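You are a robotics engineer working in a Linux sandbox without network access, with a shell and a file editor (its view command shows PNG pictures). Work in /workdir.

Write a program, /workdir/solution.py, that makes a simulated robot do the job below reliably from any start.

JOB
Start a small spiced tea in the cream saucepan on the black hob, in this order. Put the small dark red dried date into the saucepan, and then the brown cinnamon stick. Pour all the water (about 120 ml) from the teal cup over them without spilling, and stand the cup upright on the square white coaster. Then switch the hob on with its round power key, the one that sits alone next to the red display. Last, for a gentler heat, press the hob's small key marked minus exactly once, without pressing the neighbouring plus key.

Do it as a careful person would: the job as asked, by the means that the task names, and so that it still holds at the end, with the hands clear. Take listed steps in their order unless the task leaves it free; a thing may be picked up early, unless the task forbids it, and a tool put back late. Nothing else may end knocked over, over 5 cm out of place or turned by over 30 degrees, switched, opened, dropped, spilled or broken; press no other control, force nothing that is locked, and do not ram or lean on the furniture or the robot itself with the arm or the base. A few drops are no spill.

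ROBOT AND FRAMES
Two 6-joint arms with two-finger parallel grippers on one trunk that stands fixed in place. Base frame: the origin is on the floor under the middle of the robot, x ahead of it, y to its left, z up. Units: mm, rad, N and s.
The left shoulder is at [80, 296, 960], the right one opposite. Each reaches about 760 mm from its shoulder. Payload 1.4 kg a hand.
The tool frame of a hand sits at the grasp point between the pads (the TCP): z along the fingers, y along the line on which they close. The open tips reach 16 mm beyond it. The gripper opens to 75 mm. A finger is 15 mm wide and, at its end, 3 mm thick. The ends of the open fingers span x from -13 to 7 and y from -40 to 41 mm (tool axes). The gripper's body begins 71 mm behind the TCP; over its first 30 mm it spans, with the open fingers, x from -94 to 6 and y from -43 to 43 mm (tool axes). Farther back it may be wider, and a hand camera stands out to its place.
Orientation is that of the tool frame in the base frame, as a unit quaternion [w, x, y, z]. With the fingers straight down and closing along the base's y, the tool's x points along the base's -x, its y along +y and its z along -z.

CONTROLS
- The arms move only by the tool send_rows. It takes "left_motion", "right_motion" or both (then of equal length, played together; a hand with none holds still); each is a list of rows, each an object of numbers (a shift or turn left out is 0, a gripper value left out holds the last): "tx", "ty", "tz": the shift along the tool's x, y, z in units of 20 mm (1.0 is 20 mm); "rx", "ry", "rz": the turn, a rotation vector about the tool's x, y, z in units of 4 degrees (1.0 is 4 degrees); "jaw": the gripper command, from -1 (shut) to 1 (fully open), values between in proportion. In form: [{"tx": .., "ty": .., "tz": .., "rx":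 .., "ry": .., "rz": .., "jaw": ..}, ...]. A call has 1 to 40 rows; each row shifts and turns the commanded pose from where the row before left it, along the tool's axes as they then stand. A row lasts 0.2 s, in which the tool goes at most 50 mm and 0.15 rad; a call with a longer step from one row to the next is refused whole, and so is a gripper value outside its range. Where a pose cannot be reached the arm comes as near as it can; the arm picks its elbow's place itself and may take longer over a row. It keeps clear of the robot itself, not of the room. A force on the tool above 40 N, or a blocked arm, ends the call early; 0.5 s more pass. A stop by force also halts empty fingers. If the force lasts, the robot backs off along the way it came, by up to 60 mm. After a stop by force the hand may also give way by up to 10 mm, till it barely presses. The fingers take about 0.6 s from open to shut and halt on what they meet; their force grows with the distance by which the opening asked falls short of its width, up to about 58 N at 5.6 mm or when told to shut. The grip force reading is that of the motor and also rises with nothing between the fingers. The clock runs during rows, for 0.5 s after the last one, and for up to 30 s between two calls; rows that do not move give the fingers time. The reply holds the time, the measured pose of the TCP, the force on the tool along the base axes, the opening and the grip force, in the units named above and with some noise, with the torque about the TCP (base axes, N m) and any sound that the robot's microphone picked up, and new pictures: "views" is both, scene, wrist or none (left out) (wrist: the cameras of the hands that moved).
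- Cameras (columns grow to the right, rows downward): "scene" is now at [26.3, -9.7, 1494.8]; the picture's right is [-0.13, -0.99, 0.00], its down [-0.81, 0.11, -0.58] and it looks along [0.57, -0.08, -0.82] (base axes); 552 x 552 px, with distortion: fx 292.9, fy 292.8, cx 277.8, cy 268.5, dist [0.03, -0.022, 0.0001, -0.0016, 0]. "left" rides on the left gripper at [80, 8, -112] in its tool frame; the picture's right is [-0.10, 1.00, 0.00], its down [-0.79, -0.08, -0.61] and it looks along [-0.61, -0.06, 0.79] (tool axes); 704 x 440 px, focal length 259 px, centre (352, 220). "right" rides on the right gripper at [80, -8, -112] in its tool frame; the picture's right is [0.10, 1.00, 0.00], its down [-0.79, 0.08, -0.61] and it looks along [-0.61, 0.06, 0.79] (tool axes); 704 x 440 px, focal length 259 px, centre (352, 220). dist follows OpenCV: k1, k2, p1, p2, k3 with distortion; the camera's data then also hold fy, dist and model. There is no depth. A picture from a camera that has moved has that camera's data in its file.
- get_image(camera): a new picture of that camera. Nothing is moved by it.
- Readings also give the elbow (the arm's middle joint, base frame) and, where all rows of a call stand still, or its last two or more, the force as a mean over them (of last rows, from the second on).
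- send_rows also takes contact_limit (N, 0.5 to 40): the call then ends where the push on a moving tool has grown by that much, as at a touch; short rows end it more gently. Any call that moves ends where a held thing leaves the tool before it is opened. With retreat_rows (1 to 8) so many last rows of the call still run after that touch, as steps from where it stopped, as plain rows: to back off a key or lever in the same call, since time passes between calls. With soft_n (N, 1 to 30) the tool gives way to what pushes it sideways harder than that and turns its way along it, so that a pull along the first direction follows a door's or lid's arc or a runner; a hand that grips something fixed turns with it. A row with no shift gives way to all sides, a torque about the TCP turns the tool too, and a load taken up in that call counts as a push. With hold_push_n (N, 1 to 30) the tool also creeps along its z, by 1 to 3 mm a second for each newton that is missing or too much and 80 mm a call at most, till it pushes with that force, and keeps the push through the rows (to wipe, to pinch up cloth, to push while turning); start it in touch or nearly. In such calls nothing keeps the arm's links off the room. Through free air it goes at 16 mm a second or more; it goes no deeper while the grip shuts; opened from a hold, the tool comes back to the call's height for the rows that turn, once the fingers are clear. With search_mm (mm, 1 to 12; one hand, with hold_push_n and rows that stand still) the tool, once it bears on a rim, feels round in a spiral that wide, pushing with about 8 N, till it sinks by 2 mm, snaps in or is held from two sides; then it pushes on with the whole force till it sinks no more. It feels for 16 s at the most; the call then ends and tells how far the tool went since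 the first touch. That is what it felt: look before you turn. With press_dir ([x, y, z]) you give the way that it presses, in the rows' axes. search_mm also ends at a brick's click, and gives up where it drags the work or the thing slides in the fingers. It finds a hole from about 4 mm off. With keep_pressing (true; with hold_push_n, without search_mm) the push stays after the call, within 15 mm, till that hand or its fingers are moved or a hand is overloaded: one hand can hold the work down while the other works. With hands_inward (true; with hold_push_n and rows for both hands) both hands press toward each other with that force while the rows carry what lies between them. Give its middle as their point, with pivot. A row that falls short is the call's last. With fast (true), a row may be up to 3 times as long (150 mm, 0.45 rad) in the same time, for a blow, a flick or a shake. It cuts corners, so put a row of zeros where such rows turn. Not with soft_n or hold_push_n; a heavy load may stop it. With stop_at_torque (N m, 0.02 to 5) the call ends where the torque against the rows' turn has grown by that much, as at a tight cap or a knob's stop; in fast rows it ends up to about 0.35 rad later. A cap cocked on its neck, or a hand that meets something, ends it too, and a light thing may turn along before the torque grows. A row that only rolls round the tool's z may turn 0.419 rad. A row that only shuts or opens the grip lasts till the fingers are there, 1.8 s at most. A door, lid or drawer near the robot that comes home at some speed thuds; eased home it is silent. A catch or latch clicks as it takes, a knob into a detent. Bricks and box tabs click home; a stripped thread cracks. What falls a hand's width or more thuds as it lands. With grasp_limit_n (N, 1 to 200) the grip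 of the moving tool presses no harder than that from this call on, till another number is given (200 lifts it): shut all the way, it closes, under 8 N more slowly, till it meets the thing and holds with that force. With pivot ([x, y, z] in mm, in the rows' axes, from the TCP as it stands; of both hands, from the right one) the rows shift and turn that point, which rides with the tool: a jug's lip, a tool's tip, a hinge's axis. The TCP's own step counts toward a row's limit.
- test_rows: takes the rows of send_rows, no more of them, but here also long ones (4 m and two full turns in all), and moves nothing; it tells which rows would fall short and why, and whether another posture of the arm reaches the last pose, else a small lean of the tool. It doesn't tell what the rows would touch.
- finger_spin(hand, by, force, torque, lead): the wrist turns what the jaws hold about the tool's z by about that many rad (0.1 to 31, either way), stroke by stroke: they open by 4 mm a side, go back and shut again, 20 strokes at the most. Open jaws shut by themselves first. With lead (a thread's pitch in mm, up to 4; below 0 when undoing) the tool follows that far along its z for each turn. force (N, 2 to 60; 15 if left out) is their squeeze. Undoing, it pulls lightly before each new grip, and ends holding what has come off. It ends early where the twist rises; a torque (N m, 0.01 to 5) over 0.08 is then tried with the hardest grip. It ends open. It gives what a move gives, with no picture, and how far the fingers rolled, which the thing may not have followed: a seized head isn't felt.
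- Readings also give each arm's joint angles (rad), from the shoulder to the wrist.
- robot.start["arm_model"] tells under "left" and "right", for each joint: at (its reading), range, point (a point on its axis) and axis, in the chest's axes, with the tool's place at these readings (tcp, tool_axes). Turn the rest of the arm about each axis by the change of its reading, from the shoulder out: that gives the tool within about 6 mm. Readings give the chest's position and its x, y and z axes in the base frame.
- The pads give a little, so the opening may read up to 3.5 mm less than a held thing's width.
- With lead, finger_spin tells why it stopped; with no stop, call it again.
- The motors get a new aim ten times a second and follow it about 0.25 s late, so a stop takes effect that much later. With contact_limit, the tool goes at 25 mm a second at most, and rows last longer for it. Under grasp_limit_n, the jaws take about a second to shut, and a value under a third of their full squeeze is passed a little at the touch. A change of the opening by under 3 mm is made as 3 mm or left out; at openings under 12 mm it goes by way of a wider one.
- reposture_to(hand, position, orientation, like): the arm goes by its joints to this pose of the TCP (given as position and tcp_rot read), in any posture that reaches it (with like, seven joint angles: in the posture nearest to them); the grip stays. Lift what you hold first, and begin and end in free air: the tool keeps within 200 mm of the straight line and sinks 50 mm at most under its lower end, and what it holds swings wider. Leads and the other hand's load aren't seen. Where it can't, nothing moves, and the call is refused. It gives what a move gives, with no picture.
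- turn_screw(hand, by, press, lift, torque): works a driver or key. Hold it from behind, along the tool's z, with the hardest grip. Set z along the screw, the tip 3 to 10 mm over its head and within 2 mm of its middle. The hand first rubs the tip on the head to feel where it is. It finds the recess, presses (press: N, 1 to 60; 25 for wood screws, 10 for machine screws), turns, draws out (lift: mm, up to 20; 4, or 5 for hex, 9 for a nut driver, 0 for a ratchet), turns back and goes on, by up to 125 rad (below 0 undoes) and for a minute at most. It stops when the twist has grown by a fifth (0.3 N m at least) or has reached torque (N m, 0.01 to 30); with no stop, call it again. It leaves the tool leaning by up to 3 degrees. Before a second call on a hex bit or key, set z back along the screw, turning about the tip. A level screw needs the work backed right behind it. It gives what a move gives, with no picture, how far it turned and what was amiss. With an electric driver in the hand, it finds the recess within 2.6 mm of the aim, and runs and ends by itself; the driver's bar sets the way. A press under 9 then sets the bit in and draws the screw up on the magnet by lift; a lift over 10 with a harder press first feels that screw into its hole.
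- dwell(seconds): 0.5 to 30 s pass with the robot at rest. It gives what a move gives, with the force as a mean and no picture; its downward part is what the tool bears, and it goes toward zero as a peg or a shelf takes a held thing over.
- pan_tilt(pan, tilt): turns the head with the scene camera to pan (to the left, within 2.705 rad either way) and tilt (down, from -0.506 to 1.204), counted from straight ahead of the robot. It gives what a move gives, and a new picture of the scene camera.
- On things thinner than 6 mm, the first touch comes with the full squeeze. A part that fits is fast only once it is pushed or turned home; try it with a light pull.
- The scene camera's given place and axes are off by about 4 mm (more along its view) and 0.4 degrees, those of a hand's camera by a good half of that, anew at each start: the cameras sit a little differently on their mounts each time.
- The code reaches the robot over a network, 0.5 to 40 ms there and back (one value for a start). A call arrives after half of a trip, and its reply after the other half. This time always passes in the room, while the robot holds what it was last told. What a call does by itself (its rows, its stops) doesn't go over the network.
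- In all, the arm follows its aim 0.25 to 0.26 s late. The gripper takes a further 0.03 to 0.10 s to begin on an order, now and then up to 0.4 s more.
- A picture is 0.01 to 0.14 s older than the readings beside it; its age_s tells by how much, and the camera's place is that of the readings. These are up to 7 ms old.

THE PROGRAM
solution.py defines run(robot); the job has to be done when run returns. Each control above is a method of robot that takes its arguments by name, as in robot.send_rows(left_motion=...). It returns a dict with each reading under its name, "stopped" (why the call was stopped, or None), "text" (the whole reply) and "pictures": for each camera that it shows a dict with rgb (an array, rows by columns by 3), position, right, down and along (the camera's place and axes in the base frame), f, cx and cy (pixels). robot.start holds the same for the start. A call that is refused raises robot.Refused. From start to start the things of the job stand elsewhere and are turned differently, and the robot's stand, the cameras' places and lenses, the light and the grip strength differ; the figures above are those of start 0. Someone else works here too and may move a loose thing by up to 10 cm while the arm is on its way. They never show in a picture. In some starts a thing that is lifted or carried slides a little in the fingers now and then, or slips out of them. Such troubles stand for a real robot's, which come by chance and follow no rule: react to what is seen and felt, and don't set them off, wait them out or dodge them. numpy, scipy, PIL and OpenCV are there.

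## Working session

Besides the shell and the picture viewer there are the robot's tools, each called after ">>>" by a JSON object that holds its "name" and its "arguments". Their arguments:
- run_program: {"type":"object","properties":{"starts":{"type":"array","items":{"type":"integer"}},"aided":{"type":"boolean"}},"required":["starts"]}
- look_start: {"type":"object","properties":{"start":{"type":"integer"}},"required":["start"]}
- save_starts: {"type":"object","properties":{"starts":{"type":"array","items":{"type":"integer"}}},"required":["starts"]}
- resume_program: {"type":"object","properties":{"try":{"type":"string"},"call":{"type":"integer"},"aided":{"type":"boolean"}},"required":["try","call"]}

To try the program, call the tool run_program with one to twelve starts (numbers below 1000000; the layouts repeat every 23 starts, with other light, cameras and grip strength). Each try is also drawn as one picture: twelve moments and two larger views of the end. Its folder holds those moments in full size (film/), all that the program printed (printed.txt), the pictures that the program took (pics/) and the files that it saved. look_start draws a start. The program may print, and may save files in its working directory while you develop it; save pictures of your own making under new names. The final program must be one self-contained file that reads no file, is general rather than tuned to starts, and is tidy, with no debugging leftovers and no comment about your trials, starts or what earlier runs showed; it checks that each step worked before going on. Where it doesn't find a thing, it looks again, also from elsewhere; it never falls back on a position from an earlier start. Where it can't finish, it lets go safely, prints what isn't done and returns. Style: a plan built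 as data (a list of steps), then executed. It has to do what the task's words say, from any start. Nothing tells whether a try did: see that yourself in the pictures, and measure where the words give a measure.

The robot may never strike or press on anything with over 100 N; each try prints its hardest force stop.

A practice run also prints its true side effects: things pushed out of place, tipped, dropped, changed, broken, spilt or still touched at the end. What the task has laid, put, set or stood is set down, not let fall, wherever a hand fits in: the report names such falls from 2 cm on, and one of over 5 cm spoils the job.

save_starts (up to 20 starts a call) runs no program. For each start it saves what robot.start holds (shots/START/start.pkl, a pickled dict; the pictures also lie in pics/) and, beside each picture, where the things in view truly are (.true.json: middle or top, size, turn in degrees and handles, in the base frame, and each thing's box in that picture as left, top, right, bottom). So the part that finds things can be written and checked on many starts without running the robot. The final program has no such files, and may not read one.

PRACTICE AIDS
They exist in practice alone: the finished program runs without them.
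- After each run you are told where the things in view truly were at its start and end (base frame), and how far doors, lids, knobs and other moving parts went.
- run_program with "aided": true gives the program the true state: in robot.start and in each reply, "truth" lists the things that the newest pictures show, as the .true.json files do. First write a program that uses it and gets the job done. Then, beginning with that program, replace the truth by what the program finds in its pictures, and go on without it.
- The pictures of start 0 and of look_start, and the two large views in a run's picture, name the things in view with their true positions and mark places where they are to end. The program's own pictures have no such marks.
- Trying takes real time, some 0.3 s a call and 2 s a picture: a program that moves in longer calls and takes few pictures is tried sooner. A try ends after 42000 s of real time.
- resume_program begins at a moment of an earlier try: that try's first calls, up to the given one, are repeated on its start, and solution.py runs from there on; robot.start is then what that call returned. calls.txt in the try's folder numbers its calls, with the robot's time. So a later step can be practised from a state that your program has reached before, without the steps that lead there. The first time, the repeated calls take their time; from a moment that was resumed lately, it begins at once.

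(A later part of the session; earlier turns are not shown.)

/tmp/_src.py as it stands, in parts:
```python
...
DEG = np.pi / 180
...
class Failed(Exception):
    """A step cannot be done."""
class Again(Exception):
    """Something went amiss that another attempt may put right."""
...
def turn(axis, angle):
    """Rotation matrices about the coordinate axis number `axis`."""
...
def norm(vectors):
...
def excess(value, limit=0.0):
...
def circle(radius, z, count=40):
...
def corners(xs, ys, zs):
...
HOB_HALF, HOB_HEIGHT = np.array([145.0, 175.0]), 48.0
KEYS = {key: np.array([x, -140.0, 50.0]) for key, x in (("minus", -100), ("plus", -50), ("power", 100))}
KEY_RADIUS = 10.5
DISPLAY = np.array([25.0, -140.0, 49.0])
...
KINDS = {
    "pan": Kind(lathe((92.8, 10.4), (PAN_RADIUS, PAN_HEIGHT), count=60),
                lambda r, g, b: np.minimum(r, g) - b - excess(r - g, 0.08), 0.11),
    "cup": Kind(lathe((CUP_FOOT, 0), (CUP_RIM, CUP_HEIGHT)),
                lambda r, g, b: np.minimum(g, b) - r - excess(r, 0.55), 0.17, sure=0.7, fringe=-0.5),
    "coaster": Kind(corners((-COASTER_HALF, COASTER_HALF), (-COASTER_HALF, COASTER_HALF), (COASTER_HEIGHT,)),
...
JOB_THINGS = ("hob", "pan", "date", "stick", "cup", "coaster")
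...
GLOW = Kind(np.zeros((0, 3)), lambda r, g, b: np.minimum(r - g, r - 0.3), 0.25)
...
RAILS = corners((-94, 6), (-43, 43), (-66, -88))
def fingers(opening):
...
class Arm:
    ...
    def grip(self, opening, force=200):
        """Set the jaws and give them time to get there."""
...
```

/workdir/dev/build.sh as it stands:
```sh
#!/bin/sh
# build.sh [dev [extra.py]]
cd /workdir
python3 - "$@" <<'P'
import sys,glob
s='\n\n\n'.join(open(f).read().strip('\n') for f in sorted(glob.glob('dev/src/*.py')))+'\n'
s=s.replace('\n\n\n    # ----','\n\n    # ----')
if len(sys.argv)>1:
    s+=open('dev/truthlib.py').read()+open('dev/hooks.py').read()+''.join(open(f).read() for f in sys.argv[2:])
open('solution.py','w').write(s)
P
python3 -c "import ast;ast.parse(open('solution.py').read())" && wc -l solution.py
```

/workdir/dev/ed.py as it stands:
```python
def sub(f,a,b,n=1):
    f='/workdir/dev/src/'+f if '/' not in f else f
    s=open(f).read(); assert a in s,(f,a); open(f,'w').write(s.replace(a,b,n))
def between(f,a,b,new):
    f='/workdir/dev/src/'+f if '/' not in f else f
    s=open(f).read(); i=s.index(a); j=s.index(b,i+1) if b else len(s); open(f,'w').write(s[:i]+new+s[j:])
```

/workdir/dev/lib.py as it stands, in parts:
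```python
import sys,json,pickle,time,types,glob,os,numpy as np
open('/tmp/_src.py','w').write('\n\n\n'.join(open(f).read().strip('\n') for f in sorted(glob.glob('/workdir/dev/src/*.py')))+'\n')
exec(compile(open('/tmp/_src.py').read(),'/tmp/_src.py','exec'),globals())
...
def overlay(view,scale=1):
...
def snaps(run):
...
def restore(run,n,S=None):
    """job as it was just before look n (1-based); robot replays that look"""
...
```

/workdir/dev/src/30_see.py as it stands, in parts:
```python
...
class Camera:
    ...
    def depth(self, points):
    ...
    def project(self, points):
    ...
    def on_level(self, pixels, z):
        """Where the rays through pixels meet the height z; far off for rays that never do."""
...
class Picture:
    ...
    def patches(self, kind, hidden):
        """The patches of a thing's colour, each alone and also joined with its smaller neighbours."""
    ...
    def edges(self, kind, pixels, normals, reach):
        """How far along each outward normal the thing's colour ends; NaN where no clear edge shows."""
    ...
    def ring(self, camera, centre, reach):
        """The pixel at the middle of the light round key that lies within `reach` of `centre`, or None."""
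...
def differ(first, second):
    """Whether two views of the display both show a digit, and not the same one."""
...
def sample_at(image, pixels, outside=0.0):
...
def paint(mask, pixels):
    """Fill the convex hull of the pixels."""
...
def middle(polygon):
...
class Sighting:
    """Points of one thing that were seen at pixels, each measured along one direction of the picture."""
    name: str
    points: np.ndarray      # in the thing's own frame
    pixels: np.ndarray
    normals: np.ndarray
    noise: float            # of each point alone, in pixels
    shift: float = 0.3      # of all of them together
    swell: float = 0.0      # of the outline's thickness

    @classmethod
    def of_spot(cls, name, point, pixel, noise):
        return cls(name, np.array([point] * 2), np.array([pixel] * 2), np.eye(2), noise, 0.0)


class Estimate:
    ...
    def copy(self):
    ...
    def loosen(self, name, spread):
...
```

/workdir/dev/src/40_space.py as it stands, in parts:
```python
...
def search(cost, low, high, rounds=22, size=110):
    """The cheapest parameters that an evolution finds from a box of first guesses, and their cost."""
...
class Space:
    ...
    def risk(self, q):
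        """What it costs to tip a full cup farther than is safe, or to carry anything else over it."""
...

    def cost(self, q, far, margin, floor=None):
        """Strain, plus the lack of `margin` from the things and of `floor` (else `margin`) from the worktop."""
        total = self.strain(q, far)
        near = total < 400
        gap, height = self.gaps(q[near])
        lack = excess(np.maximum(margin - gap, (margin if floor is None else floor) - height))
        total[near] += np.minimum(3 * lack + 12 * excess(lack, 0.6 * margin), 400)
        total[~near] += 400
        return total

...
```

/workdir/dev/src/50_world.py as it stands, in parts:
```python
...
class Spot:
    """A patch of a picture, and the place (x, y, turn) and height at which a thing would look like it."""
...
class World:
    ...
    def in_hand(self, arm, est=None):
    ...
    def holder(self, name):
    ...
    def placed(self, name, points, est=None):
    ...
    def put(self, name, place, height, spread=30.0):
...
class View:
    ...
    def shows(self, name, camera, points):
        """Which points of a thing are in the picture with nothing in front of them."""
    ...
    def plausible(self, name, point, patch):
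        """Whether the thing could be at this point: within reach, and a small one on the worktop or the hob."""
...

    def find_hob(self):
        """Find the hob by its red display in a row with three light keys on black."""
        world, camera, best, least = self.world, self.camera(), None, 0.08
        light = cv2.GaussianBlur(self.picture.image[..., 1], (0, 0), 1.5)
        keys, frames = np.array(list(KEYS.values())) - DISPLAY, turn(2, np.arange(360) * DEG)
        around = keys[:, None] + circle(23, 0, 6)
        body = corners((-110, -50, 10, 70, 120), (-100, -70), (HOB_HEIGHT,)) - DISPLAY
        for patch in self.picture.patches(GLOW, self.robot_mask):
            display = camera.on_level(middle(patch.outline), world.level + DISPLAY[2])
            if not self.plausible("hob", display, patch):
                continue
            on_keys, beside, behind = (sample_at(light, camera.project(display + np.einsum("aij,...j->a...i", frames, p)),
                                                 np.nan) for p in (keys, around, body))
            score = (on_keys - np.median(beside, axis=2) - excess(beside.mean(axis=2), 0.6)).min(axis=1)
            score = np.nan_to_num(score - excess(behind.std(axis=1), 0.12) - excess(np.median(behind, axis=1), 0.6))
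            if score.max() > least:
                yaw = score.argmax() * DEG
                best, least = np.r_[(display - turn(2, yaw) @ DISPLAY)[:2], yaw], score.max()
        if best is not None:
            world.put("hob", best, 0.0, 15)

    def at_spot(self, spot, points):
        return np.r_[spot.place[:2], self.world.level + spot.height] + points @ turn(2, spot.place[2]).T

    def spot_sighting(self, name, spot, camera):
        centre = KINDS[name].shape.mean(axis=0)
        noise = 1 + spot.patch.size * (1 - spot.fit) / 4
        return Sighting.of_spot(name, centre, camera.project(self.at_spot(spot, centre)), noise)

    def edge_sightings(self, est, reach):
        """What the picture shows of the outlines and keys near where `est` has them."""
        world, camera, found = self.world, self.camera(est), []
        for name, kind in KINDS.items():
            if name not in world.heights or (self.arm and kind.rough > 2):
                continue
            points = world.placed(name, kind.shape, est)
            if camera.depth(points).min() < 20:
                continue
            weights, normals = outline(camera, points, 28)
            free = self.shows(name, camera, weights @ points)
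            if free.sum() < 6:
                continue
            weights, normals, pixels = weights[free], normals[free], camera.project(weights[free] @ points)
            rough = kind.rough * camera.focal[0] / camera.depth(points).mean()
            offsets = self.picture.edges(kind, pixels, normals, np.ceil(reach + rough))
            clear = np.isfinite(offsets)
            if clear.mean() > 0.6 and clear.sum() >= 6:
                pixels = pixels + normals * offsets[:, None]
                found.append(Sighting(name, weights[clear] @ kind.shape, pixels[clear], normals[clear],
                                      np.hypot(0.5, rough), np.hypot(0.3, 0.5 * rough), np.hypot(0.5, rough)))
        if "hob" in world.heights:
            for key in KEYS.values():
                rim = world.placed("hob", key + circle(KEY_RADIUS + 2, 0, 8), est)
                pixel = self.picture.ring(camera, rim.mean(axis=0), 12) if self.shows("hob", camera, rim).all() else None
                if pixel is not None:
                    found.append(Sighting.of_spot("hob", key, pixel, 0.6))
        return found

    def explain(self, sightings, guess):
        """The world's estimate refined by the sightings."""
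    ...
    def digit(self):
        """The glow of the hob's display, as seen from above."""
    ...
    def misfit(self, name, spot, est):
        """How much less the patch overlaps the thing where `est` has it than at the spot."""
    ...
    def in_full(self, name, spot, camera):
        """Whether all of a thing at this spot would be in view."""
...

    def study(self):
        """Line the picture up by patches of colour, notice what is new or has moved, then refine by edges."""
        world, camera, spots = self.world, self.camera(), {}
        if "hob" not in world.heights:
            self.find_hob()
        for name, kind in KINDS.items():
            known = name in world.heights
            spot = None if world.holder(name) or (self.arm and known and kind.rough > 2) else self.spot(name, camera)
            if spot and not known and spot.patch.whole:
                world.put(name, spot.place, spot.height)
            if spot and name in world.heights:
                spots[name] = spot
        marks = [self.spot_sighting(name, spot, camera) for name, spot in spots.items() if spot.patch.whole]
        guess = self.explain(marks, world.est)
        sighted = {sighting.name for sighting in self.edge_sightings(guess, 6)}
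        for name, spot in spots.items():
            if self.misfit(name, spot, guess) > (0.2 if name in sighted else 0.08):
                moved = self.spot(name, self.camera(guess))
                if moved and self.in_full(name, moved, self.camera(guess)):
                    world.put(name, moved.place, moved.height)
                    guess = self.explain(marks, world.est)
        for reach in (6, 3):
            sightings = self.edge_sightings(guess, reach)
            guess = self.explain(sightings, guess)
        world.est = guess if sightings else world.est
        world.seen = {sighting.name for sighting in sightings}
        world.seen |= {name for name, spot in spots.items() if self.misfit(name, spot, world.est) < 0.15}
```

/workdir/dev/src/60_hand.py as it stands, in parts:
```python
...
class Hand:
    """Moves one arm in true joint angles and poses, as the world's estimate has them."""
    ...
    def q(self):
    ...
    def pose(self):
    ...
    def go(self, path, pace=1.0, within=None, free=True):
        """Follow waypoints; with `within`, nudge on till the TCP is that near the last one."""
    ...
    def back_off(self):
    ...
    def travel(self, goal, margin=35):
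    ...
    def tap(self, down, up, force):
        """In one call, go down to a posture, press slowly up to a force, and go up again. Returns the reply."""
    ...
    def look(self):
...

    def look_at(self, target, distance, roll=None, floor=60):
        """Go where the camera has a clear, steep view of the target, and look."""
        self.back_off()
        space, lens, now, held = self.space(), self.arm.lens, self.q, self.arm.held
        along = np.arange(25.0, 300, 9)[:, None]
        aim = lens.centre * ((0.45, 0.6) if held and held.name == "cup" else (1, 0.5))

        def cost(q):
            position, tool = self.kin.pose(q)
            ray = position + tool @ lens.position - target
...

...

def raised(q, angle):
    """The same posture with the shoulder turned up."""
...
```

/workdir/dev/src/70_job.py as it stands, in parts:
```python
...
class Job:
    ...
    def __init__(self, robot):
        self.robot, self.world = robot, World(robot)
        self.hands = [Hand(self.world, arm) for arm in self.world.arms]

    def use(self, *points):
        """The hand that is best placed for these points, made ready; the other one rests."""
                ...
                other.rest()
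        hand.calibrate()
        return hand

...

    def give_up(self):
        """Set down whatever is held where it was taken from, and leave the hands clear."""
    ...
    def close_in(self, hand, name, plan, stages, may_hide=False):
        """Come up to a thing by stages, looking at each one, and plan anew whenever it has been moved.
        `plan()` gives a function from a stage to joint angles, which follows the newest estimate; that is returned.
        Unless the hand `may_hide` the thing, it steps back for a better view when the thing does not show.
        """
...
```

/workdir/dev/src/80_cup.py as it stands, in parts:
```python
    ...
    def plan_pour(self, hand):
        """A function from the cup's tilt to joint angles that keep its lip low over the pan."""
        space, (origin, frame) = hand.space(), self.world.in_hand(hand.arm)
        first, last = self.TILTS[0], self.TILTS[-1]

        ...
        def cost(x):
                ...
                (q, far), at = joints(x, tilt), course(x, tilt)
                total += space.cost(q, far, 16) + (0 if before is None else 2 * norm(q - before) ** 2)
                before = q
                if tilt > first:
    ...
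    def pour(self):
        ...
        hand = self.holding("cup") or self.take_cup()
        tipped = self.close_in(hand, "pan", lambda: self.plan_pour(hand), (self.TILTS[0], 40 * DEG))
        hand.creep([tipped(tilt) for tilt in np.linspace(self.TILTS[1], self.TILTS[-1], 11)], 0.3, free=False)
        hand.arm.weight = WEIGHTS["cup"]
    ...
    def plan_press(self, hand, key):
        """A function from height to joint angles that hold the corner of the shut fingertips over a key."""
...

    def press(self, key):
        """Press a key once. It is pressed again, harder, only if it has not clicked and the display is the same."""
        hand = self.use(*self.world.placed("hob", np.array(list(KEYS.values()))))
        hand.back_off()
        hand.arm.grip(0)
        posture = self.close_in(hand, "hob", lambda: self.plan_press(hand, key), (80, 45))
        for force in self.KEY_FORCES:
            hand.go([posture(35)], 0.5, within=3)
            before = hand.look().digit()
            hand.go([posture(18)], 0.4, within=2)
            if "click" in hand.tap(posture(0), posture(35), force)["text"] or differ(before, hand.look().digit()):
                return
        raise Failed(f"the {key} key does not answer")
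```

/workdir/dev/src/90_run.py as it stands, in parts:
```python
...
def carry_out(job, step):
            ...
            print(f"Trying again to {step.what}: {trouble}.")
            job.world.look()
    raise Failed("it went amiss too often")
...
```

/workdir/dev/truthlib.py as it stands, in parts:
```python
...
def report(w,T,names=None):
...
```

View /workdir/view/m.jpg

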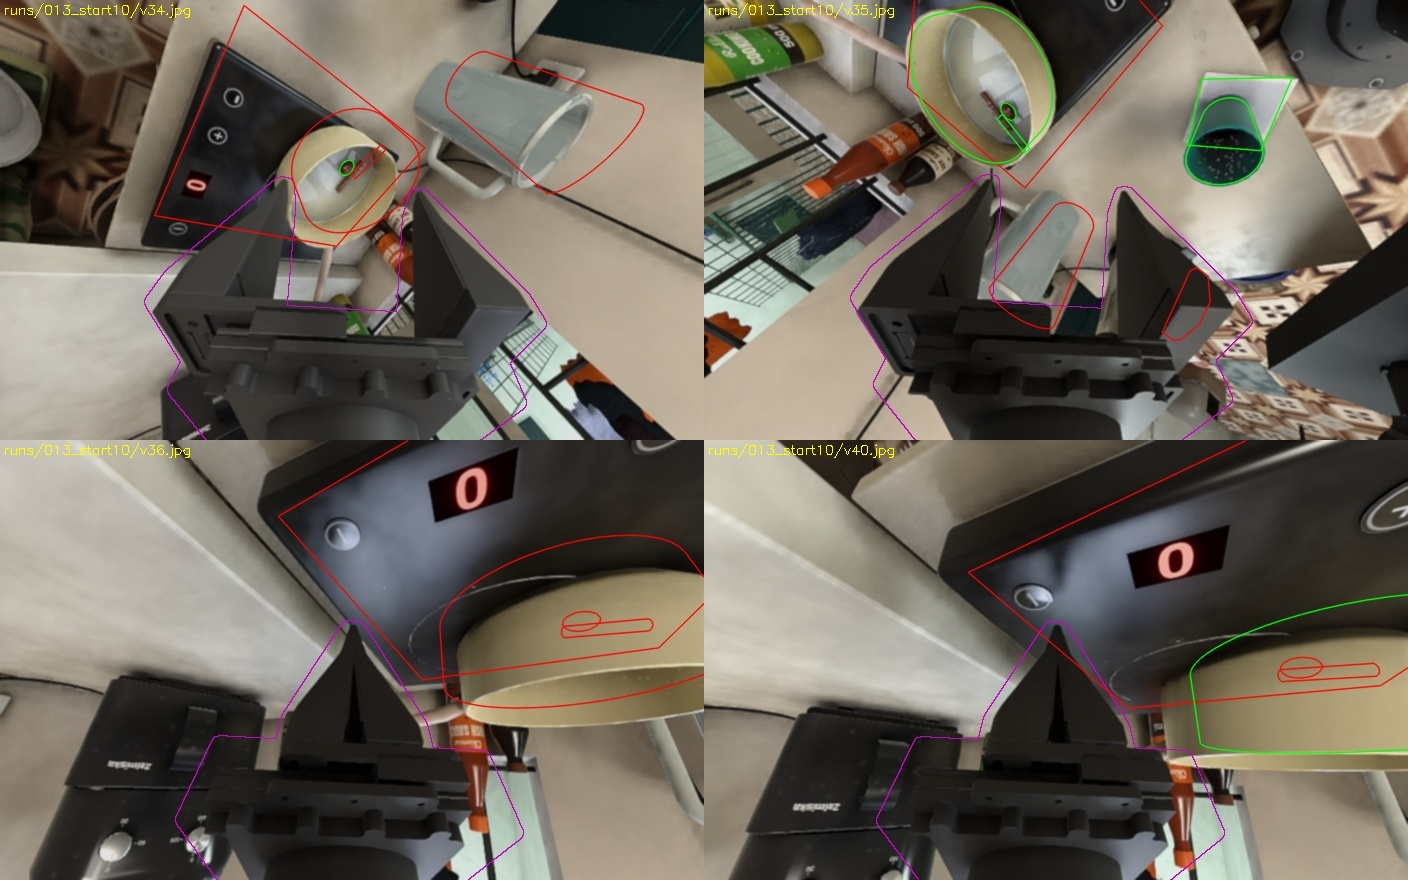

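```bash
cd /workdir/dev; cat > /tmp/e.py <<'E'
import sys; sys.path.insert(0,'/workdir/dev')
from ed import *
# --- sightings carry the key's name
sub('30_see.py','''    swell: float = 0.0      # of the outline's thickness

    @classmethod
    def of_spot(cls, name, point, pixel, noise):
        return cls(name, np.array([point] * 2), np.array([pixel] * 2), np.eye(2), noise, 0.0)''',
'''    swell: float = 0.0      # of the outline's thickness
    key: str = ""           # the key of the hob that it shows

    @classmethod
    def of_spot(cls, name, point, pixel, noise, key=""):
        return cls(name, np.array([point] * 2), np.array([pixel] * 2), np.eye(2), noise, 0.0, 0.0, key)''')
between('50_world.py','    def find_hob(self):','    def at_spot(','''    def hob_spot(self, camera):
        """The spot at which the picture has a red display in a row with three light keys on black, or None."""
        light = cv2.GaussianBlur(self.picture.image[..., 1], (0, 0), 1.5)
        keys, frames = np.array(list(KEYS.values())) - DISPLAY, turn(2, np.arange(360) * DEG)
        around = keys[:, None] + circle(23, 0, 6)
        body = corners((-110, -50, 10, 70, 120), (-100, -70), (HOB_HEIGHT,)) - DISPLAY
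        spots = []
        for patch in self.picture.patches(GLOW, self.robot_mask):
            display = camera.on_level(middle(patch.outline), self.world.level + DISPLAY[2])
            pixels = (camera.project(display + np.einsum("aij,...j->a...i", frames, p)) for p in (keys, around, body))
            on_keys, beside, behind = (sample_at(light, each, np.nan) for each in pixels)
            score = (on_keys - np.median(beside, axis=2) - excess(beside.mean(axis=2), 0.6)).min(axis=1)
            score = np.nan_to_num(score - excess(behind.std(axis=1), 0.12) - excess(np.median(behind, axis=1), 0.6))
            origin = display - frames[score.argmax()] @ DISPLAY
            if score.max() > 0.08 and self.plausible("hob", origin, patch):
                spots.append(Spot(patch, np.r_[origin[:2], score.argmax() * DEG], 0.0, score.max()))
        return max(spots, default=None, key=lambda spot: spot.fit)

''')
between('50_world.py','    def spot_sighting(','    def edge_sightings(','''    def marks(self, spots, camera):
        """Rough sightings of the things at their spots, but for those that are partly hidden or lie in the pan."""
        found = []
        for name, spot in spots.items():
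            if name == "hob":
                points, noise = KEYS.values(), 5 * camera.focal[0] / camera.depth(self.at_spot(spot, DISPLAY))
            else:
                points, noise = [KINDS[name].shape.mean(axis=0)], 1 + spot.patch.size * (1 - spot.fit) / 4
            if spot.patch.whole and spot.height <= HOB_HEIGHT:
                found += [Sighting.of_spot(name, p, camera.project(self.at_spot(spot, p)), noise) for p in points]
        return found

''')
sub('50_world.py','''            for key in KEYS.values():
                rim = world.placed("hob", key + circle(KEY_RADIUS + 2, 0, 8), est)
                pixel = self.picture.ring(camera, rim.mean(axis=0), 12) if self.shows("hob", camera, rim).all() else None
                if pixel is not None:
                    found.append(Sighting.of_spot("hob", key, pixel, 0.6))''',
'''            for key, point in KEYS.items():
                rim = world.placed("hob", point + circle(KEY_RADIUS + 2, 0, 8), est)
                if self.shows("hob", camera, rim).all():
                    if (pixel := self.picture.ring(camera, rim.mean(axis=0), 12)) is not None:
                        found.append(Sighting.of_spot("hob", point, pixel, 0.6, key))''')
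between('50_world.py','    def study(self):',None,'''    def study(self):
        """Line the picture up by patches of colour, notice what is new or has moved, then refine by edges."""
        world, camera, spots = self.world, self.camera(), {}
        for name in ("hob", *KINDS):
            known = name in world.heights
            if world.holder(name) or (self.arm and known and name not in JOB_THINGS):
                continue
            spot = self.hob_spot(camera) if name == "hob" else self.spot(name, camera)
            if spot and not known and spot.patch.whole:
                world.put(name, spot.place, spot.height)
            if spot and name in world.heights:
                spots[name] = spot
        marks = self.marks(spots, camera)
        spots.pop("hob", None)
        guess = self.explain(marks, world.est)
        guess = self.explain(marks + (sightings := self.edge_sightings(guess, 6)), guess)
        for name, spot in spots.items():
            if self.misfit(name, spot, guess) > (0.2 if any(s.name == name for s in sightings) else 0.08):
                moved = self.spot(name, self.camera(guess))
                if moved and self.in_full(name, moved, self.camera(guess)):
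                    world.put(name, moved.place, moved.height)
                    guess = self.explain(marks, world.est)
        for reach in (6, 3):
            sightings = self.edge_sightings(guess, reach)
            guess = self.explain(sightings, guess)
        world.est = guess if sightings else world.est
        world.seen = {s.name for s in sightings if not s.key}
        world.seen |= {name for name, spot in spots.items() if self.misfit(name, spot, world.est) < 0.15}
        for s in sightings:
            point = world.placed(s.name, s.points[0])
            if s.key and norm(self.camera().on_level(s.pixels[0], point[2]) - point) < 4:
                world.seen |= {"hob", s.key}
''')
# --- looking and calibrating
between('60_hand.py','    def look_at(','def raised(','''    def room_in_view(self):
        """How far each pixel of the hand's camera is from the picture's edge, the hand and what it holds."""
        arm, parts = self.arm, [np.vstack([*fingers(self.arm.opening), RAILS])]
        if arm.held:
            origin, frame = self.world.in_hand(arm)
            parts.append(origin + KINDS[arm.held.name].shape @ frame.T)
        hidden = np.pad(np.zeros(np.round(2 * arm.lens.centre[::-1] - 2).astype(int), np.uint8), 1, constant_values=1)
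        for part in parts:
            paint(hidden, arm.lens.project(part))
        return cv2.distanceTransform(1 - hidden, cv2.DIST_L2, 3)

    def look_at(self, points, distance, roll=None, floor=60):
        """Go where the camera has a clear, steep view of the points, and look."""
        self.back_off()
        space, lens, now, room = self.space(), self.arm.lens, self.q, self.room_in_view()
        points, along = np.reshape(points, (-1, 3)), np.arange(25.0, 300, 12)[:, None]

        def cost(q):
            position, tool = self.kin.pose(q)
            rays = (position + tool @ lens.position)[:, None] - points
            length, pixels = norm(rays), lens.project((points - position[:, None]) @ tool)
            sight = np.moveaxis(points[:, None] + along * (rays / length[..., None])[:, :, None], -1, 0)
            clear = np.min([gap(*sight.astype(np.float32)) for gap in space.obstacles], axis=(0, 3))
            view = (0.1 * abs(length - distance) + 3 * excess(14 - clear) + 40 * excess(0.9 - rays[..., 2] / length)
                    + 0.7 * excess(60 - sample_at(room, pixels)) + 0.02 * norm(pixels - lens.centre))
            return (view.mean(axis=1) + space.cost(q, 0, 50, floor) + space.detour(now, q)
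                    + (0 if roll is None else 15 * abs(q[:, 5] - roll)))

        self.travel(search(cost, space.low, space.high, 30)[0], 45)
        return self.look()

    def calibrate(self, work):
        """Learn the arm's errors from two high views. A view that does not match the head's is not learnt from."""
        world, good = self.world, 0
        landmarks = [name for name in ("hob", "pan", "cup", "coaster") if name in world.heights][:2]
        points = [work + 30 * Z]
        for name in landmarks:
            points += [world.placed(name, p) for p in (KEYS.values() if name == "hob" else [KINDS[name].shape.mean(0)])]
        for roll in (0.6, -0.6, 0.0, 1.1, -1.1):
            if good < 2:
                before = world.est.copy(), dict(world.heights)
                self.look_at(points, 400, roll, self.TALLEST)
                if world.seen >= set(landmarks):
                    good += 1
                else:
                    world.est, world.heights = before
        if not good:
            raise Again(f"the {self.arm.name} hand's camera does not show what the head's does")
        self.calibrated = True

    def doubt(self):
        """Have the arm's errors learnt anew before its next use."""
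        self.world.est.loosen(self.arm.name + " offset", 0.3 * self.world.ARM_ERRORS["offset"])
        self.calibrated = False


''')
sub('40_space.py','''    def cost(self, q, far''','''    def detour(self, start, q):
        """What it costs to get from a posture to others: the way, and the risks on it and at its end."""
        return 1.5 * norm(q - start) + self.risk(q) + 0.1 * sum(self.risk(start + t * (q - start)) for t in (1 / 3, 2 / 3))

    def cost(self, q, far''')
sub('70_job.py','''        hand.calibrate()
''','''        if not hand.calibrated:
            hand.calibrate(points[0])
''')
sub('70_job.py','''        self.hands = [Hand(self.world, arm) for arm in self.world.arms]
''','''        self.hands = [Hand(self.world, arm) for arm in self.world.arms]
        self.pressed = set()
''')
sub('70_job.py','''    def give_up(self):''','''    def take_stock(self):
        """After trouble: look at everything again, and trust no empty hand that was at work."""
        for hand in self.hands:
            if hand.calibrated and not hand.resting and not hand.arm.held:
                hand.doubt()
        self.world.look()

    def give_up(self):''')
sub('90_run.py','job.world.look()','job.take_stock()')
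sub('80_cup.py','''total += space.cost(q, far, 16) + (0 if before is None else 2 * norm(q - before) ** 2)''',
 '''total += space.cost(q, far, 16)
                total += space.detour(now, q) if before is None else 2 * norm(q - before) ** 2''')
sub('80_cup.py','''space, (origin, frame) = hand.space(), self.world.in_hand(hand.arm)
        first''','''space, now, (origin, frame) = hand.space(), hand.q, self.world.in_hand(hand.arm)
        first''')
# a thing that showed at an earlier stage may be hidden at a later one
sub('70_job.py','''        Unless the hand `may_hide` the thing, it steps back for a better view when the thing does not show.''',
'''        Unless the hand `may_hide` the thing, it steps back for a better view when the thing does not show.''')
sub('80_cup.py','''        tipped = self.close_in(hand, "pan", lambda: self.plan_pour(hand), (self.TILTS[0], 40 * DEG))
''','''        tipped = self.close_in(hand, "pan", lambda: self.plan_pour(hand), self.TILTS[:1])
''')
between('80_cup.py','    def press(self, key):',None,'''    def press(self, key):
        """Press a key once. It is pressed again, harder, only if it has not clicked and the display is the same."""
        world = self.world
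        if key in self.pressed:
            return
        hand = self.use(*world.placed("hob", np.array(list(KEYS.values()))))
        hand.back_off()
        hand.arm.grip(0)
        posture, sighted = self.plan_press(hand, key), False
        hand.travel(posture(80))
        for force in self.KEY_FORCES:
            for height in (80, 50, 35):
                hand.go([posture(height)], 0.5, within=3)
                before = hand.look().digit()
                sighted |= key in world.seen
            if not sighted:
                raise Again(f"the {key} key does not show in front of the fingers")
            hand.go([posture(18)], 0.4, within=2)
            reply = hand.tap(posture(0), posture(35), force)
            hand.trail = [posture(80), posture(35)]
            if "click" in reply["text"] or differ(before, hand.look().digit()):
                self.pressed.add(key)
                return
            hand.back_off()
        raise Failed(f"the {key} key does not answer")
''')
E
python3 /tmp/e.py; cat > t9.py <<'E'
from lib import *
run=sys.argv[1]; S=snaps(run); out=[]
for n in map(int,sys.argv[2:]):
    job=restore(run,n,S); w=job.world; t=time.process_time(); v=w.look(job.arm)
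    T={}
    for s in S[:n]: T.update({t['name']:t for t in s['reply'].get('truth',[])})
    print(n,report(w,T,JOB_THINGS),sorted(w.seen),'%.1fs'%(time.process_time()-t)); out.append(overlay(v))
H=max(o.shape[0] for o in out); out=[np.pad(o,((0,H-o.shape[0]),(0,704-o.shape[1]),(0,0))) for o in out]
if len(out)%2: out.append(0*out[0])
cv2.imwrite('/workdir/view/m.jpg',np.vstack([np.hstack(out[i:i+2]) for i in range(0,len(out),2)]))
E
python3 t9.py 013_start10 34; cat t4.py | head -30
```

```text
34 z-1.6 dat 1,1/-39 sti -4,-3/1 cup? -3,1 coa? -3,0/-0 pan -4,-2 hob -3,-2/-0 ['date', 'hob', 'minus', 'pan', 'plus', 'power', 'stick'] 0.5s
from lib import *
from mont import mont
from fake import truth
ims=[]
for s in range(40):
    st=pickle.load(open(f'/workdir/shots/{s}/start.pkl','rb')); w=World(Replay(st)); T=truth(s); v=w.look(None); cam=v.camera()
    out=[]
    for n,p in true_places(T).items():
        P=np.r_[p[:2],740+48*(n=='pan')]+(KINDS[n].shape if n in KINDS else np.array(list(KEYS.values())))@turn(2,p[2]).T
        vis=(sample_at(v.robot_mask,cam.project(P),1)==0).mean()
        if n not in w.heights:
            if vis>.8: out.append(n+':MISSED')
        else:
            e=norm(w.est[n][:2]-p[:2]); sp=v.spot(n,cam) if n in KINDS else None
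            out.append('%s %s%.2f'%(n[:3],'WRONG%d(v%.1f) '%(e,vis) if e>22 else '',sp.fit if sp else getattr(v,'hob_score',0)*(n=='hob')))
    print(s,'z%+.0f'%(w.level-740),*out)
```

```bash
cd /workdir/dev; cat > /tmp/e.py <<'E'
import sys; sys.path.insert(0,'/workdir/dev')
from ed import *
sub('80_cup.py','''            reply = hand.tap(posture(0), posture(35), force)
            hand.trail = [posture(80), posture(35)]
            if "click" in reply["text"] or differ(before, hand.look().digit()):''','''            clicked = "click" in hand.tap(posture(0), posture(35), force)["text"]
            hand.trail = [posture(80), posture(35)]
            if differ(before, hand.look().digit()) or clicked:''')
E
python3 /tmp/e.py; cd ..; dev/build.sh dev
```

```text
1781 solution.py
```

>>> {"name": "run_program", "arguments": {"starts": [10,1,2,6,17,22], "aided": true}}

```text
start 10: the program ran to its end; ended at 247 s after 120 calls; force stops 0; side effects: none; picture: runs/014_start10/film.png
truly, at the start (base frame, mm): dried jujube middle [460.0, 114.0, 749.0], turned 52.0 degrees; saucepan middle [726.0, 3.0, 832.0], turned -25.0 degrees; cinnamon quill middle [469.0, 30.0, 746.0], turned -44.0 degrees; tooth mug middle [481.0, 231.0, 790.0], turned 2.0 degrees; blank coaster middle [350.0, 63.0, 742.0], turned -92.0 degrees; hob power key middle [636.0, -198.0, 788.0], slid to -0.0 (shut 0.0, open 2.0); hob minus key middle [495.0, -57.0, 788.0], slid to -0.0 (shut 0.0, open 2.0); hob plus key middle [530.0, -92.0, 788.0], slid to -0.0 (shut 0.0, open 2.0); kettle switch middle [339.0, 294.0, 778.0], turned to 0.0 degrees (shut 0.0, open 14.0); electric kettle middle [378.0, 360.0, 848.0], turned -120.0 degrees; kettle lid middle [390.0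, 381.0, 944.0], turned to -0.0 degrees (shut 0.0, open 82.0); kettle base middle [392.0, 385.0, 751.0], turned -120.0 degrees; water jug middle [635.0, 298.0, 860.0], turned -45.0 degrees; chopstick middle [385.0, 223.0, 607.0], turned 45.0 degrees; chopstick middle [400.0, 209.0, 607.0], turned 45.0 degrees; chopstick middle [371.0, 237.0, 607.0], turned 45.0 degrees
truly, at the end (base frame, mm): saucepan middle [726.0, 3.0, 832.0], turned -25.0 degrees; tooth mug middle [353.0, 61.0, 794.0], turned -22.0 degrees; blank coaster middle [350.0, 63.0, 742.0], turned -92.0 degrees; hob power key middle [636.0, -198.0, 788.0], slid to -0.0 (shut 0.0, open 2.0); hob minus key middle [495.0, -57.0, 788.0], slid to -0.0 (shut 0.0, open 2.0); hob plus key middle [530.0, -92.0, 788.0], slid to -0.0 (shut 0.0, open 2.0); kettle lid middle [390.0, 381.0, 944.0], turned to -0.0 degrees (shut 0.0, open 82.0); electric kettle middle [378.0, 360.0, 848.0], turned -120.0 degrees
truly, parts that move: hob power key slides from 0 (shut) to 2 (open) mm: -0 at the start, -0 to -0 on the way, -0 at the end; hob minus key slides from 0 (shut) to 2 (open) mm: -0 at the start, -0 to -0 on the way, -0 at the end; hob plus key slides from 0 (shut) to 2 (open) mm: -0 at the start, -0 to -0 on the way, -0 at the end; kettle switch turns from 0 (shut) to 14 (open) degrees: 0 at the start, 0 to 0 on the way, 0 at the end; kettle lid turns from 0 (shut) to 82 (open) degrees: -0 at the start, -0 to -0 on the way, -0 at the end; kitchen desk cutlery tray slides from 0 (shut) to 257 (open) mm: -0 at the start, -0 to -0 on the way, -0 at the end; air fryer temperature dial turns from 0 (shut) to 270 (open) degrees: 0 at the start, 0 to 0 on the way, 0 at the end; air fryer timer dial turns from 0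 (shut) to 270 (open) degrees: 0 at the start, 0 to 0 on the way, 0 at the end
The tea is started.
cpu 36 s, looks 42

start 1: the program ran to its end; ended at 241 s after 119 calls; force stops 0; side effects: none; picture: runs/014_start1/film.png
truly, at the start (base frame, mm): dried jujube middle [463.0, 91.0, 749.0], turned -62.0 degrees; saucepan middle [726.0, 3.0, 832.0], turned -25.0 degrees; cinnamon quill middle [420.0, -1.0, 746.0], turned 138.0 degrees; tooth mug middle [511.0, 209.0, 790.0], turned 107.0 degrees; blank coaster middle [269.0, 160.0, 742.0], turned -55.0 degrees; hob power key middle [636.0, -198.0, 788.0], slid to -0.0 (shut 0.0, open 2.0); hob minus key middle [495.0, -57.0, 788.0], slid to -0.0 (shut 0.0, open 2.0); hob plus key middle [530.0, -92.0, 788.0], slid to -0.0 (shut 0.0, open 2.0); kettle switch middle [339.0, 294.0, 778.0], turned to 0.0 degrees (shut 0.0, open 14.0); electric kettle middle [378.0, 360.0, 848.0], turned -120.0 degrees; kettle lid middle [390.0, 381.0, 944.0], turned to -0.0 degrees (shut 0.0, open 82.0); kettle base middle [392.0, 385.0, 751.0], turned -120.0 degrees; water jug middle [635.0, 298.0, 860.0], turned -45.0 degrees; chopstick middle [414.0, 194.0, 607.0], turned 45.0 degrees; chopstick middle [428.0, 180.0, 607.0], turned 45.0 degrees; chopstick middle [442.0, 166.0, 607.0], turned 45.0 degrees
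truly, at the end (base frame, mm): saucepan middle [726.0, 3.0, 832.0], turned -25.0 degrees; tooth mug middle [273.0, 166.0, 794.0], turned 122.0 degrees; blank coaster middle [269.0, 160.0, 742.0], turned -55.0 degrees; hob power key middle [636.0, -198.0, 788.0], slid to -0.0 (shut 0.0, open 2.0); hob minus key middle [495.0, -57.0, 788.0], slid to -0.0 (shut 0.0, open 2.0); hob plus key middle [530.0, -92.0, 788.0], slid to -0.0 (shut 0.0, open 2.0); kettle lid middle [390.0, 381.0, 944.0], turned to -0.0 degrees (shut 0.0, open 82.0); electric kettle middle [378.0, 360.0, 848.0], turned -120.0 degrees; kettle switch middle [339.0, 294.0, 778.0], turned to 0.0 degrees (shut 0.0, open 14.0); kettle base middle [392.0, 385.0, 751.0], turned -120.0 degrees
truly, parts that move: hob power key slides from 0 (shut) to 2 (open) mm: -0 at the start, -0 to -0 on the way, -0 at the end; hob minus key slides from 0 (shut) to 2 (open) mm: -0 at the start, -0 to -0 on the way, -0 at the end; hob plus key slides from 0 (shut) to 2 (open) mm: -0 at the start, -0 to -0 on the way, -0 at the end; kettle switch turns from 0 (shut) to 14 (open) degrees: 0 at the start, 0 to 0 on the way, 0 at the end; kettle lid turns from 0 (shut) to 82 (open) degrees: -0 at the start, -0 to -0 on the way, -0 at the end; kitchen desk cutlery tray slides from 0 (shut) to 257 (open) mm: -0 at the start, -0 to -0 on the way, -0 at the end; air fryer timer dial turns from 0 (shut) to 270 (open) degrees: 0 at the start, 0 to 0 on the way, 0 at the end; air fryer temperature dial turns from 0 (shut) to 270 (open) degrees: 0 at the start, 0 to 0 on the way, 0 at the end
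The tea is started.
cpu 35 s, looks 37

start 2: the program ran to its end; ended at 160 s after 78 calls; force stops 0; side effects: none; picture: runs/014_start2/film.png
truly, at the start (base frame, mm): dried jujube middle [496.0, 32.0, 749.0], turned -155.0 degrees; saucepan middle [761.0, -32.0, 832.0], turned -25.0 degrees; cinnamon quill middle [441.0, 7.0, 746.0], turned 15.0 degrees; tooth mug middle [590.0, 161.0, 790.0], turned -108.0 degrees; blank coaster middle [371.0, 67.0, 742.0], turned 115.0 degrees; hob power key middle [672.0, -233.0, 788.0], slid to -0.0 (shut 0.0, open 2.0); hob minus key middle [530.0, -92.0, 788.0], slid to -0.0 (shut 0.0, open 2.0); hob plus key middle [566.0, -127.0, 788.0], slid to -0.0 (shut 0.0, open 2.0); kettle switch middle [375.0, 258.0, 778.0], turned to 0.0 degrees (shut 0.0, open 14.0); electric kettle middle [413.0, 324.0, 848.0], turned -120.0 degrees; kettle lid middle [426.0, 345.0, 944.0], turned to -0.0 degrees (shut 0.0, open 82.0); kettle base middle [428.0, 350.0, 751.0], turned -120.0 degrees; chopstick middle [421.0, 187.0, 607.0], turned 45.0 degrees; chopstick middle [435.0, 173.0, 607.0], turned 45.0 degrees; chopstick middle [449.0, 159.0, 607.0], turned 45.0 degrees; chopstick middle [463.0, 145.0, 607.0], turned 45.0 degrees
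truly, at the end (base frame, mm): dried jujube middle [707.0, -1.0, 801.0], turned -96.0 degrees; saucepan middle [761.0, -32.0, 832.0], turned -27.0 degrees; cinnamon quill middle [680.0, 10.0, 798.0], turned -12.0 degrees; tooth mug middle [590.0, 161.0, 790.0], turned -108.0 degrees; blank coaster middle [371.0, 67.0, 742.0], turned 115.0 degrees; hob power key middle [672.0, -233.0, 788.0], slid to -0.0 (shut 0.0, open 2.0); hob minus key middle [530.0, -92.0, 788.0], slid to -0.0 (shut 0.0, open 2.0); hob plus key middle [566.0, -127.0, 788.0], slid to -0.0 (shut 0.0, open 2.0); kettle lid middle [426.0, 345.0, 944.0], turned to -0.0 degrees (shut 0.0, open 82.0); electric kettle middle [413.0, 324.0, 848.0], turned -120.0 degrees
truly, parts that move: hob power key slides from 0 (shut) to 2 (open) mm: -0 at the start, -0 to -0 on the way, -0 at the end; hob minus key slides from 0 (shut) to 2 (open) mm: -0 at the start, -0 to -0 on the way, -0 at the end; hob plus key slides from 0 (shut) to 2 (open) mm: -0 at the start, -0 to -0 on the way, -0 at the end; kettle switch turns from 0 (shut) to 14 (open) degrees: 0 at the start, 0 to 0 on the way, 0 at the end; kettle lid turns from 0 (shut) to 82 (open) degrees: -0 at the start, -0 to -0 on the way, -0 at the end; kitchen desk cutlery tray slides from 0 (shut) to 257 (open) mm: -0 at the start, -0 to -0 on the way, -0 at the end
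Trying again to pour the water over them: there is no room to take the cup.
Trying again to pour the water over them: there is no room to take the cup.
Trying again to pour the water over them: there is no room to take the cup.
Trying again to pour the water over them: there is no room to take the cup.
Trying again to pour the water over them: there is no room to take the cup.
Trying again to pour the water over them: there is no room to take the cup.
Stopping, as it went amiss too often. Not done: pour the water over them; stand the cup on the coaster; switch the hob on; press minus once; take the hands away.
cpu 28 s, looks 28

start 6: the program ran to its end; ended at 195 s after 99 calls; force stops 0; side effects: none; picture: runs/014_start6/film.png
truly, at the start (base frame, mm): dried jujube middle [389.0, 18.0, 749.0], turned -157.0 degrees; saucepan middle [726.0, 3.0, 832.0], turned -25.0 degrees; cinnamon quill middle [453.0, 57.0, 746.0], turned 116.0 degrees; tooth mug middle [491.0, 209.0, 790.0], turned 177.0 degrees; blank coaster middle [314.0, 120.0, 742.0], turned -72.0 degrees; hob power key middle [636.0, -198.0, 788.0], slid to -0.0 (shut 0.0, open 2.0); hob minus key middle [495.0, -57.0, 788.0], slid to -0.0 (shut 0.0, open 2.0); hob plus key middle [530.0, -92.0, 788.0], slid to -0.0 (shut 0.0, open 2.0); kettle switch middle [339.0, 294.0, 778.0], turned to 0.0 degrees (shut 0.0, open 14.0); electric kettle middle [378.0, 360.0, 848.0], turned -120.0 degrees; kettle lid middle [390.0, 381.0, 944.0], turned to -0.0 degrees (shut 0.0, open 82.0); kettle base middle [392.0, 385.0, 751.0], turned -120.0 degrees; water jug middle [635.0, 298.0, 860.0], turned -45.0 degrees; chopstick middle [385.0, 223.0, 607.0], turned 45.0 degrees;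 chopstick middle [400.0, 209.0, 607.0], turned 45.0 degrees; chopstick middle [414.0, 194.0, 607.0], turned 45.0 degrees
truly, at the end (base frame, mm): dried jujube middle [677.0, 36.0, 801.0], turned -106.0 degrees; saucepan middle [726.0, 3.0, 832.0], turned -25.0 degrees; cinnamon quill middle [628.0, 27.0, 798.0], turned 86.0 degrees; tooth mug middle [491.0, 209.0, 790.0], turned 177.0 degrees; blank coaster middle [314.0, 120.0, 742.0], turned -72.0 degrees; hob power key middle [636.0, -198.0, 788.0], slid to -0.0 (shut 0.0, open 2.0); hob minus key middle [495.0, -57.0, 788.0], slid to -0.0 (shut 0.0, open 2.0); hob plus key middle [530.0, -92.0, 788.0], slid to -0.0 (shut 0.0, open 2.0); kettle lid middle [390.0, 381.0, 944.0], turned to -0.0 degrees (shut 0.0, open 82.0); electric kettle middle [378.0, 360.0, 848.0], turned -120.0 degrees; kettle switch middle [339.0, 294.0, 778.0], turned to 0.0 degrees (shut 0.0, open 14.0)
truly, parts that move: hob power key slides from 0 (shut) to 2 (open) mm: -0 at the start, -0 to -0 on the way, -0 at the end; hob minus key slides from 0 (shut) to 2 (open) mm: -0 at the start, -0 to -0 on the way, -0 at the end; hob plus key slides from 0 (shut) to 2 (open) mm: -0 at the start, -0 to -0 on the way, -0 at the end; kettle switch turns from 0 (shut) to 14 (open) degrees: 0 at the start, 0 to 0 on the way, 0 at the end; kettle lid turns from 0 (shut) to 82 (open) degrees: -0 at the start, -0 to -0 on the way, -0 at the end; kitchen desk cutlery tray slides from 0 (shut) to 257 (open) mm: -0 at the start, -0 to -0 on the way, -0 at the end; air fryer temperature dial turns from 0 (shut) to 270 (open) degrees: 0 at the start, 0 to 0 on the way, 0 at the end
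Trying again to pour the water over them: there is no room to take the cup.
Trying again to pour the water over them: there is no room to take the cup.
Trying again to pour the water over them: there is no room to take the cup.
Trying again to pour the water over them: there is no room to take the cup.
Trying again to pour the water over them: there is no room to take the cup.
Trying again to pour the water over them: there is no room to take the cup.
Stopping, as it went amiss too often. Not done: pour the water over them; stand the cup on the coaster; switch the hob on; press minus once; take the hands away.
cpu 34 s, looks 37

start 17: the program ran to its end; ended at 241 s after 116 calls; force stops 0; side effects: none; picture: runs/014_start17/film.png
truly, at the start (base frame, mm): dried jujube middle [361.0, -256.0, 749.0], turned -97.0 degrees; saucepan middle [466.0, -461.0, 832.0], turned -70.0 degrees; cinnamon quill middle [234.0, -116.0, 746.0], turned 121.0 degrees; tooth mug middle [378.0, -159.0, 790.0], turned -58.0 degrees; blank coaster middle [230.0, -10.0, 742.0], turned 4.0 degrees; hob minus key middle [260.0, -340.0, 788.0], slid to -0.0 (shut 0.0, open 2.0); hob plus key middle [260.0, -390.0, 788.0], slid to -0.0 (shut 0.0, open 2.0); induction hob middle [400.0, -440.0, 764.0], turned -90.0 degrees; water jug middle [610.0, -189.0, 860.0], turned -90.0 degrees; kettle lid middle [495.0, 43.0, 944.0], turned to -0.0 degrees (shut 0.0, open 82.0); electric kettle middle [471.0, 37.0, 848.0], turned -165.0 degrees; kettle switch middle [398.0, 18.0, 778.0], turned to 0.0 degrees (shut 0.0, open 14.0); kettle base middle [500.0, 45.0, 751.0], turned -165.0 degrees; soy sauce bottle middle [700.0, -420.0, 825.0], turned -90.0 degrees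; induction hob cord middle [709.0, -220.0, 1014.0]; fish sauce bottle middle [700.0, -490.0, 870.0], turned -90.0 degrees
truly, at the end (base frame, mm): saucepan middle [466.0, -461.0, 832.0], turned -70.0 degrees; tooth mug middle [231.0, -9.0, 794.0], turned 130.0 degrees; blank coaster middle [230.0, -10.0, 742.0], turned 4.0 degrees; hob power key middle [260.0, -540.0, 788.0], slid to -0.0 (shut 0.0, open 2.0); hob minus key middle [260.0, -340.0, 788.0], slid to -0.0 (shut 0.0, open 2.0); hob plus key middle [260.0, -390.0, 788.0], slid to -0.0 (shut 0.0, open 2.0); air fryer timer dial middle [391.0, -894.0, 1020.0], turned to 0.0 degrees (shut 0.0, open 270.0); induction hob middle [400.0, -440.0, 764.0], turned -90.0 degrees; air fryer temperature dial middle [470.0, -852.0, 1020.0], turned to 0.0 degrees (shut 0.0, open 270.0)
truly, parts that move: hob minus key slides from 0 (shut) to 2 (open) mm: -0 at the start, -0 to -0 on the way, -0 at the end; hob plus key slides from 0 (shut) to 2 (open) mm: -0 at the start, -0 to -0 on the way, -0 at the end; kettle lid turns from 0 (shut) to 82 (open) degrees: -0 at the start, -0 to -0 on the way, -0 at the end; kettle switch turns from 0 (shut) to 14 (open) degrees: 0 at the start, 0 to 0 on the way, 0 at the end; air fryer timer dial turns from 0 (shut) to 270 (open) degrees: 0 at the start, 0 to 0 on the way, 0 at the end; hob power key slides from 0 (shut) to 2 (open) mm: -0 at the start, -0 to -0 on the way, -0 at the end; air fryer temperature dial turns from 0 (shut) to 270 (open) degrees: 0 at the start, 0 to 0 on the way, 0 at the end; air fryer basket slides from 0 (shut) to 115 (open) mm: 0 at the start, 0 to 0 on the way, 0 at the end
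The tea is started.
cpu 40 s, looks 40

start 22: the program ran to its end; ended at 260 s after 123 calls; force stops 0; side effects: none; picture: runs/014_start22/film.png
truly, at the start (base frame, mm): dried jujube middle [518.0, 91.0, 749.0], turned -107.0 degrees; saucepan middle [726.0, 3.0, 832.0], turned -25.0 degrees; cinnamon quill middle [457.0, 128.0, 746.0], turned -66.0 degrees; tooth mug middle [544.0, 199.0, 790.0], turned 9.0 degrees; blank coaster middle [269.0, 194.0, 742.0], turned 124.0 degrees; hob power key middle [636.0, -198.0, 788.0], slid to -0.0 (shut 0.0, open 2.0); hob minus key middle [495.0, -57.0, 788.0], slid to -0.0 (shut 0.0, open 2.0); hob plus key middle [530.0, -92.0, 788.0], slid to -0.0 (shut 0.0, open 2.0); kettle switch middle [339.0, 294.0, 778.0], turned to 0.0 degrees (shut 0.0, open 14.0); electric kettle middle [378.0, 360.0, 848.0], turned -120.0 degrees; kettle lid middle [390.0, 381.0, 944.0], turned to -0.0 degrees (shut 0.0, open 82.0); kettle base middle [392.0, 385.0, 751.0], turned -120.0 degrees; water jug middle [635.0, 298.0, 860.0], turned -45.0 degrees; chopstick middle [400.0, 209.0, 607.0], turned 45.0 degrees; chopstick middle [414.0, 194.0, 607.0], turned 45.0 degrees; chopstick middle [428.0, 180.0, 607.0], turned 45.0 degrees
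truly, at the end (base frame, mm): saucepan middle [726.0, 3.0, 832.0], turned -25.0 degrees; tooth mug middle [275.0, 198.0, 794.0], turned 45.0 degrees; blank coaster middle [269.0, 194.0, 742.0], turned 124.0 degrees; hob power key middle [636.0, -198.0, 788.0], slid to -0.0 (shut 0.0, open 2.0); hob minus key middle [495.0, -57.0, 788.0], slid to -0.0 (shut 0.0, open 2.0); hob plus key middle [530.0, -92.0, 788.0], slid to -0.0 (shut 0.0, open 2.0); kettle lid middle [390.0, 381.0, 944.0], turned to -0.0 degrees (shut 0.0, open 82.0); electric kettle middle [378.0, 360.0, 848.0], turned -120.0 degrees; kettle switch middle [339.0, 294.0, 778.0], turned to 0.0 degrees (shut 0.0, open 14.0); kettle base middle [392.0, 385.0, 751.0], turned -120.0 degrees
truly, parts that move: hob power key slides from 0 (shut) to 2 (open) mm: -0 at the start, -0 to -0 on the way, -0 at the end; hob minus key slides from 0 (shut) to 2 (open) mm: -0 at the start, -0 to -0 on the way, -0 at the end; hob plus key slides from 0 (shut) to 2 (open) mm: -0 at the start, -0 to -0 on the way, -0 at the end; kettle switch turns from 0 (shut) to 14 (open) degrees: 0 at the start, 0 to 0 on the way, 0 at the end; kettle lid turns from 0 (shut) to 82 (open) degrees: -0 at the start, -0 to -0 on the way, -0 at the end; kitchen desk cutlery tray slides from 0 (shut) to 257 (open) mm: -0 at the start, -0 to -0 on the way, -0 at the end; air fryer timer dial turns from 0 (shut) to 270 (open) degrees: 0 at the start, 0 to 0 on the way, 0 at the end; air fryer temperature dial turns from 0 (shut) to 270 (open) degrees: 0 at the start, 0 to 0 on the way, 0 at the end
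The tea is started.
cpu 37 s, looks 38
```

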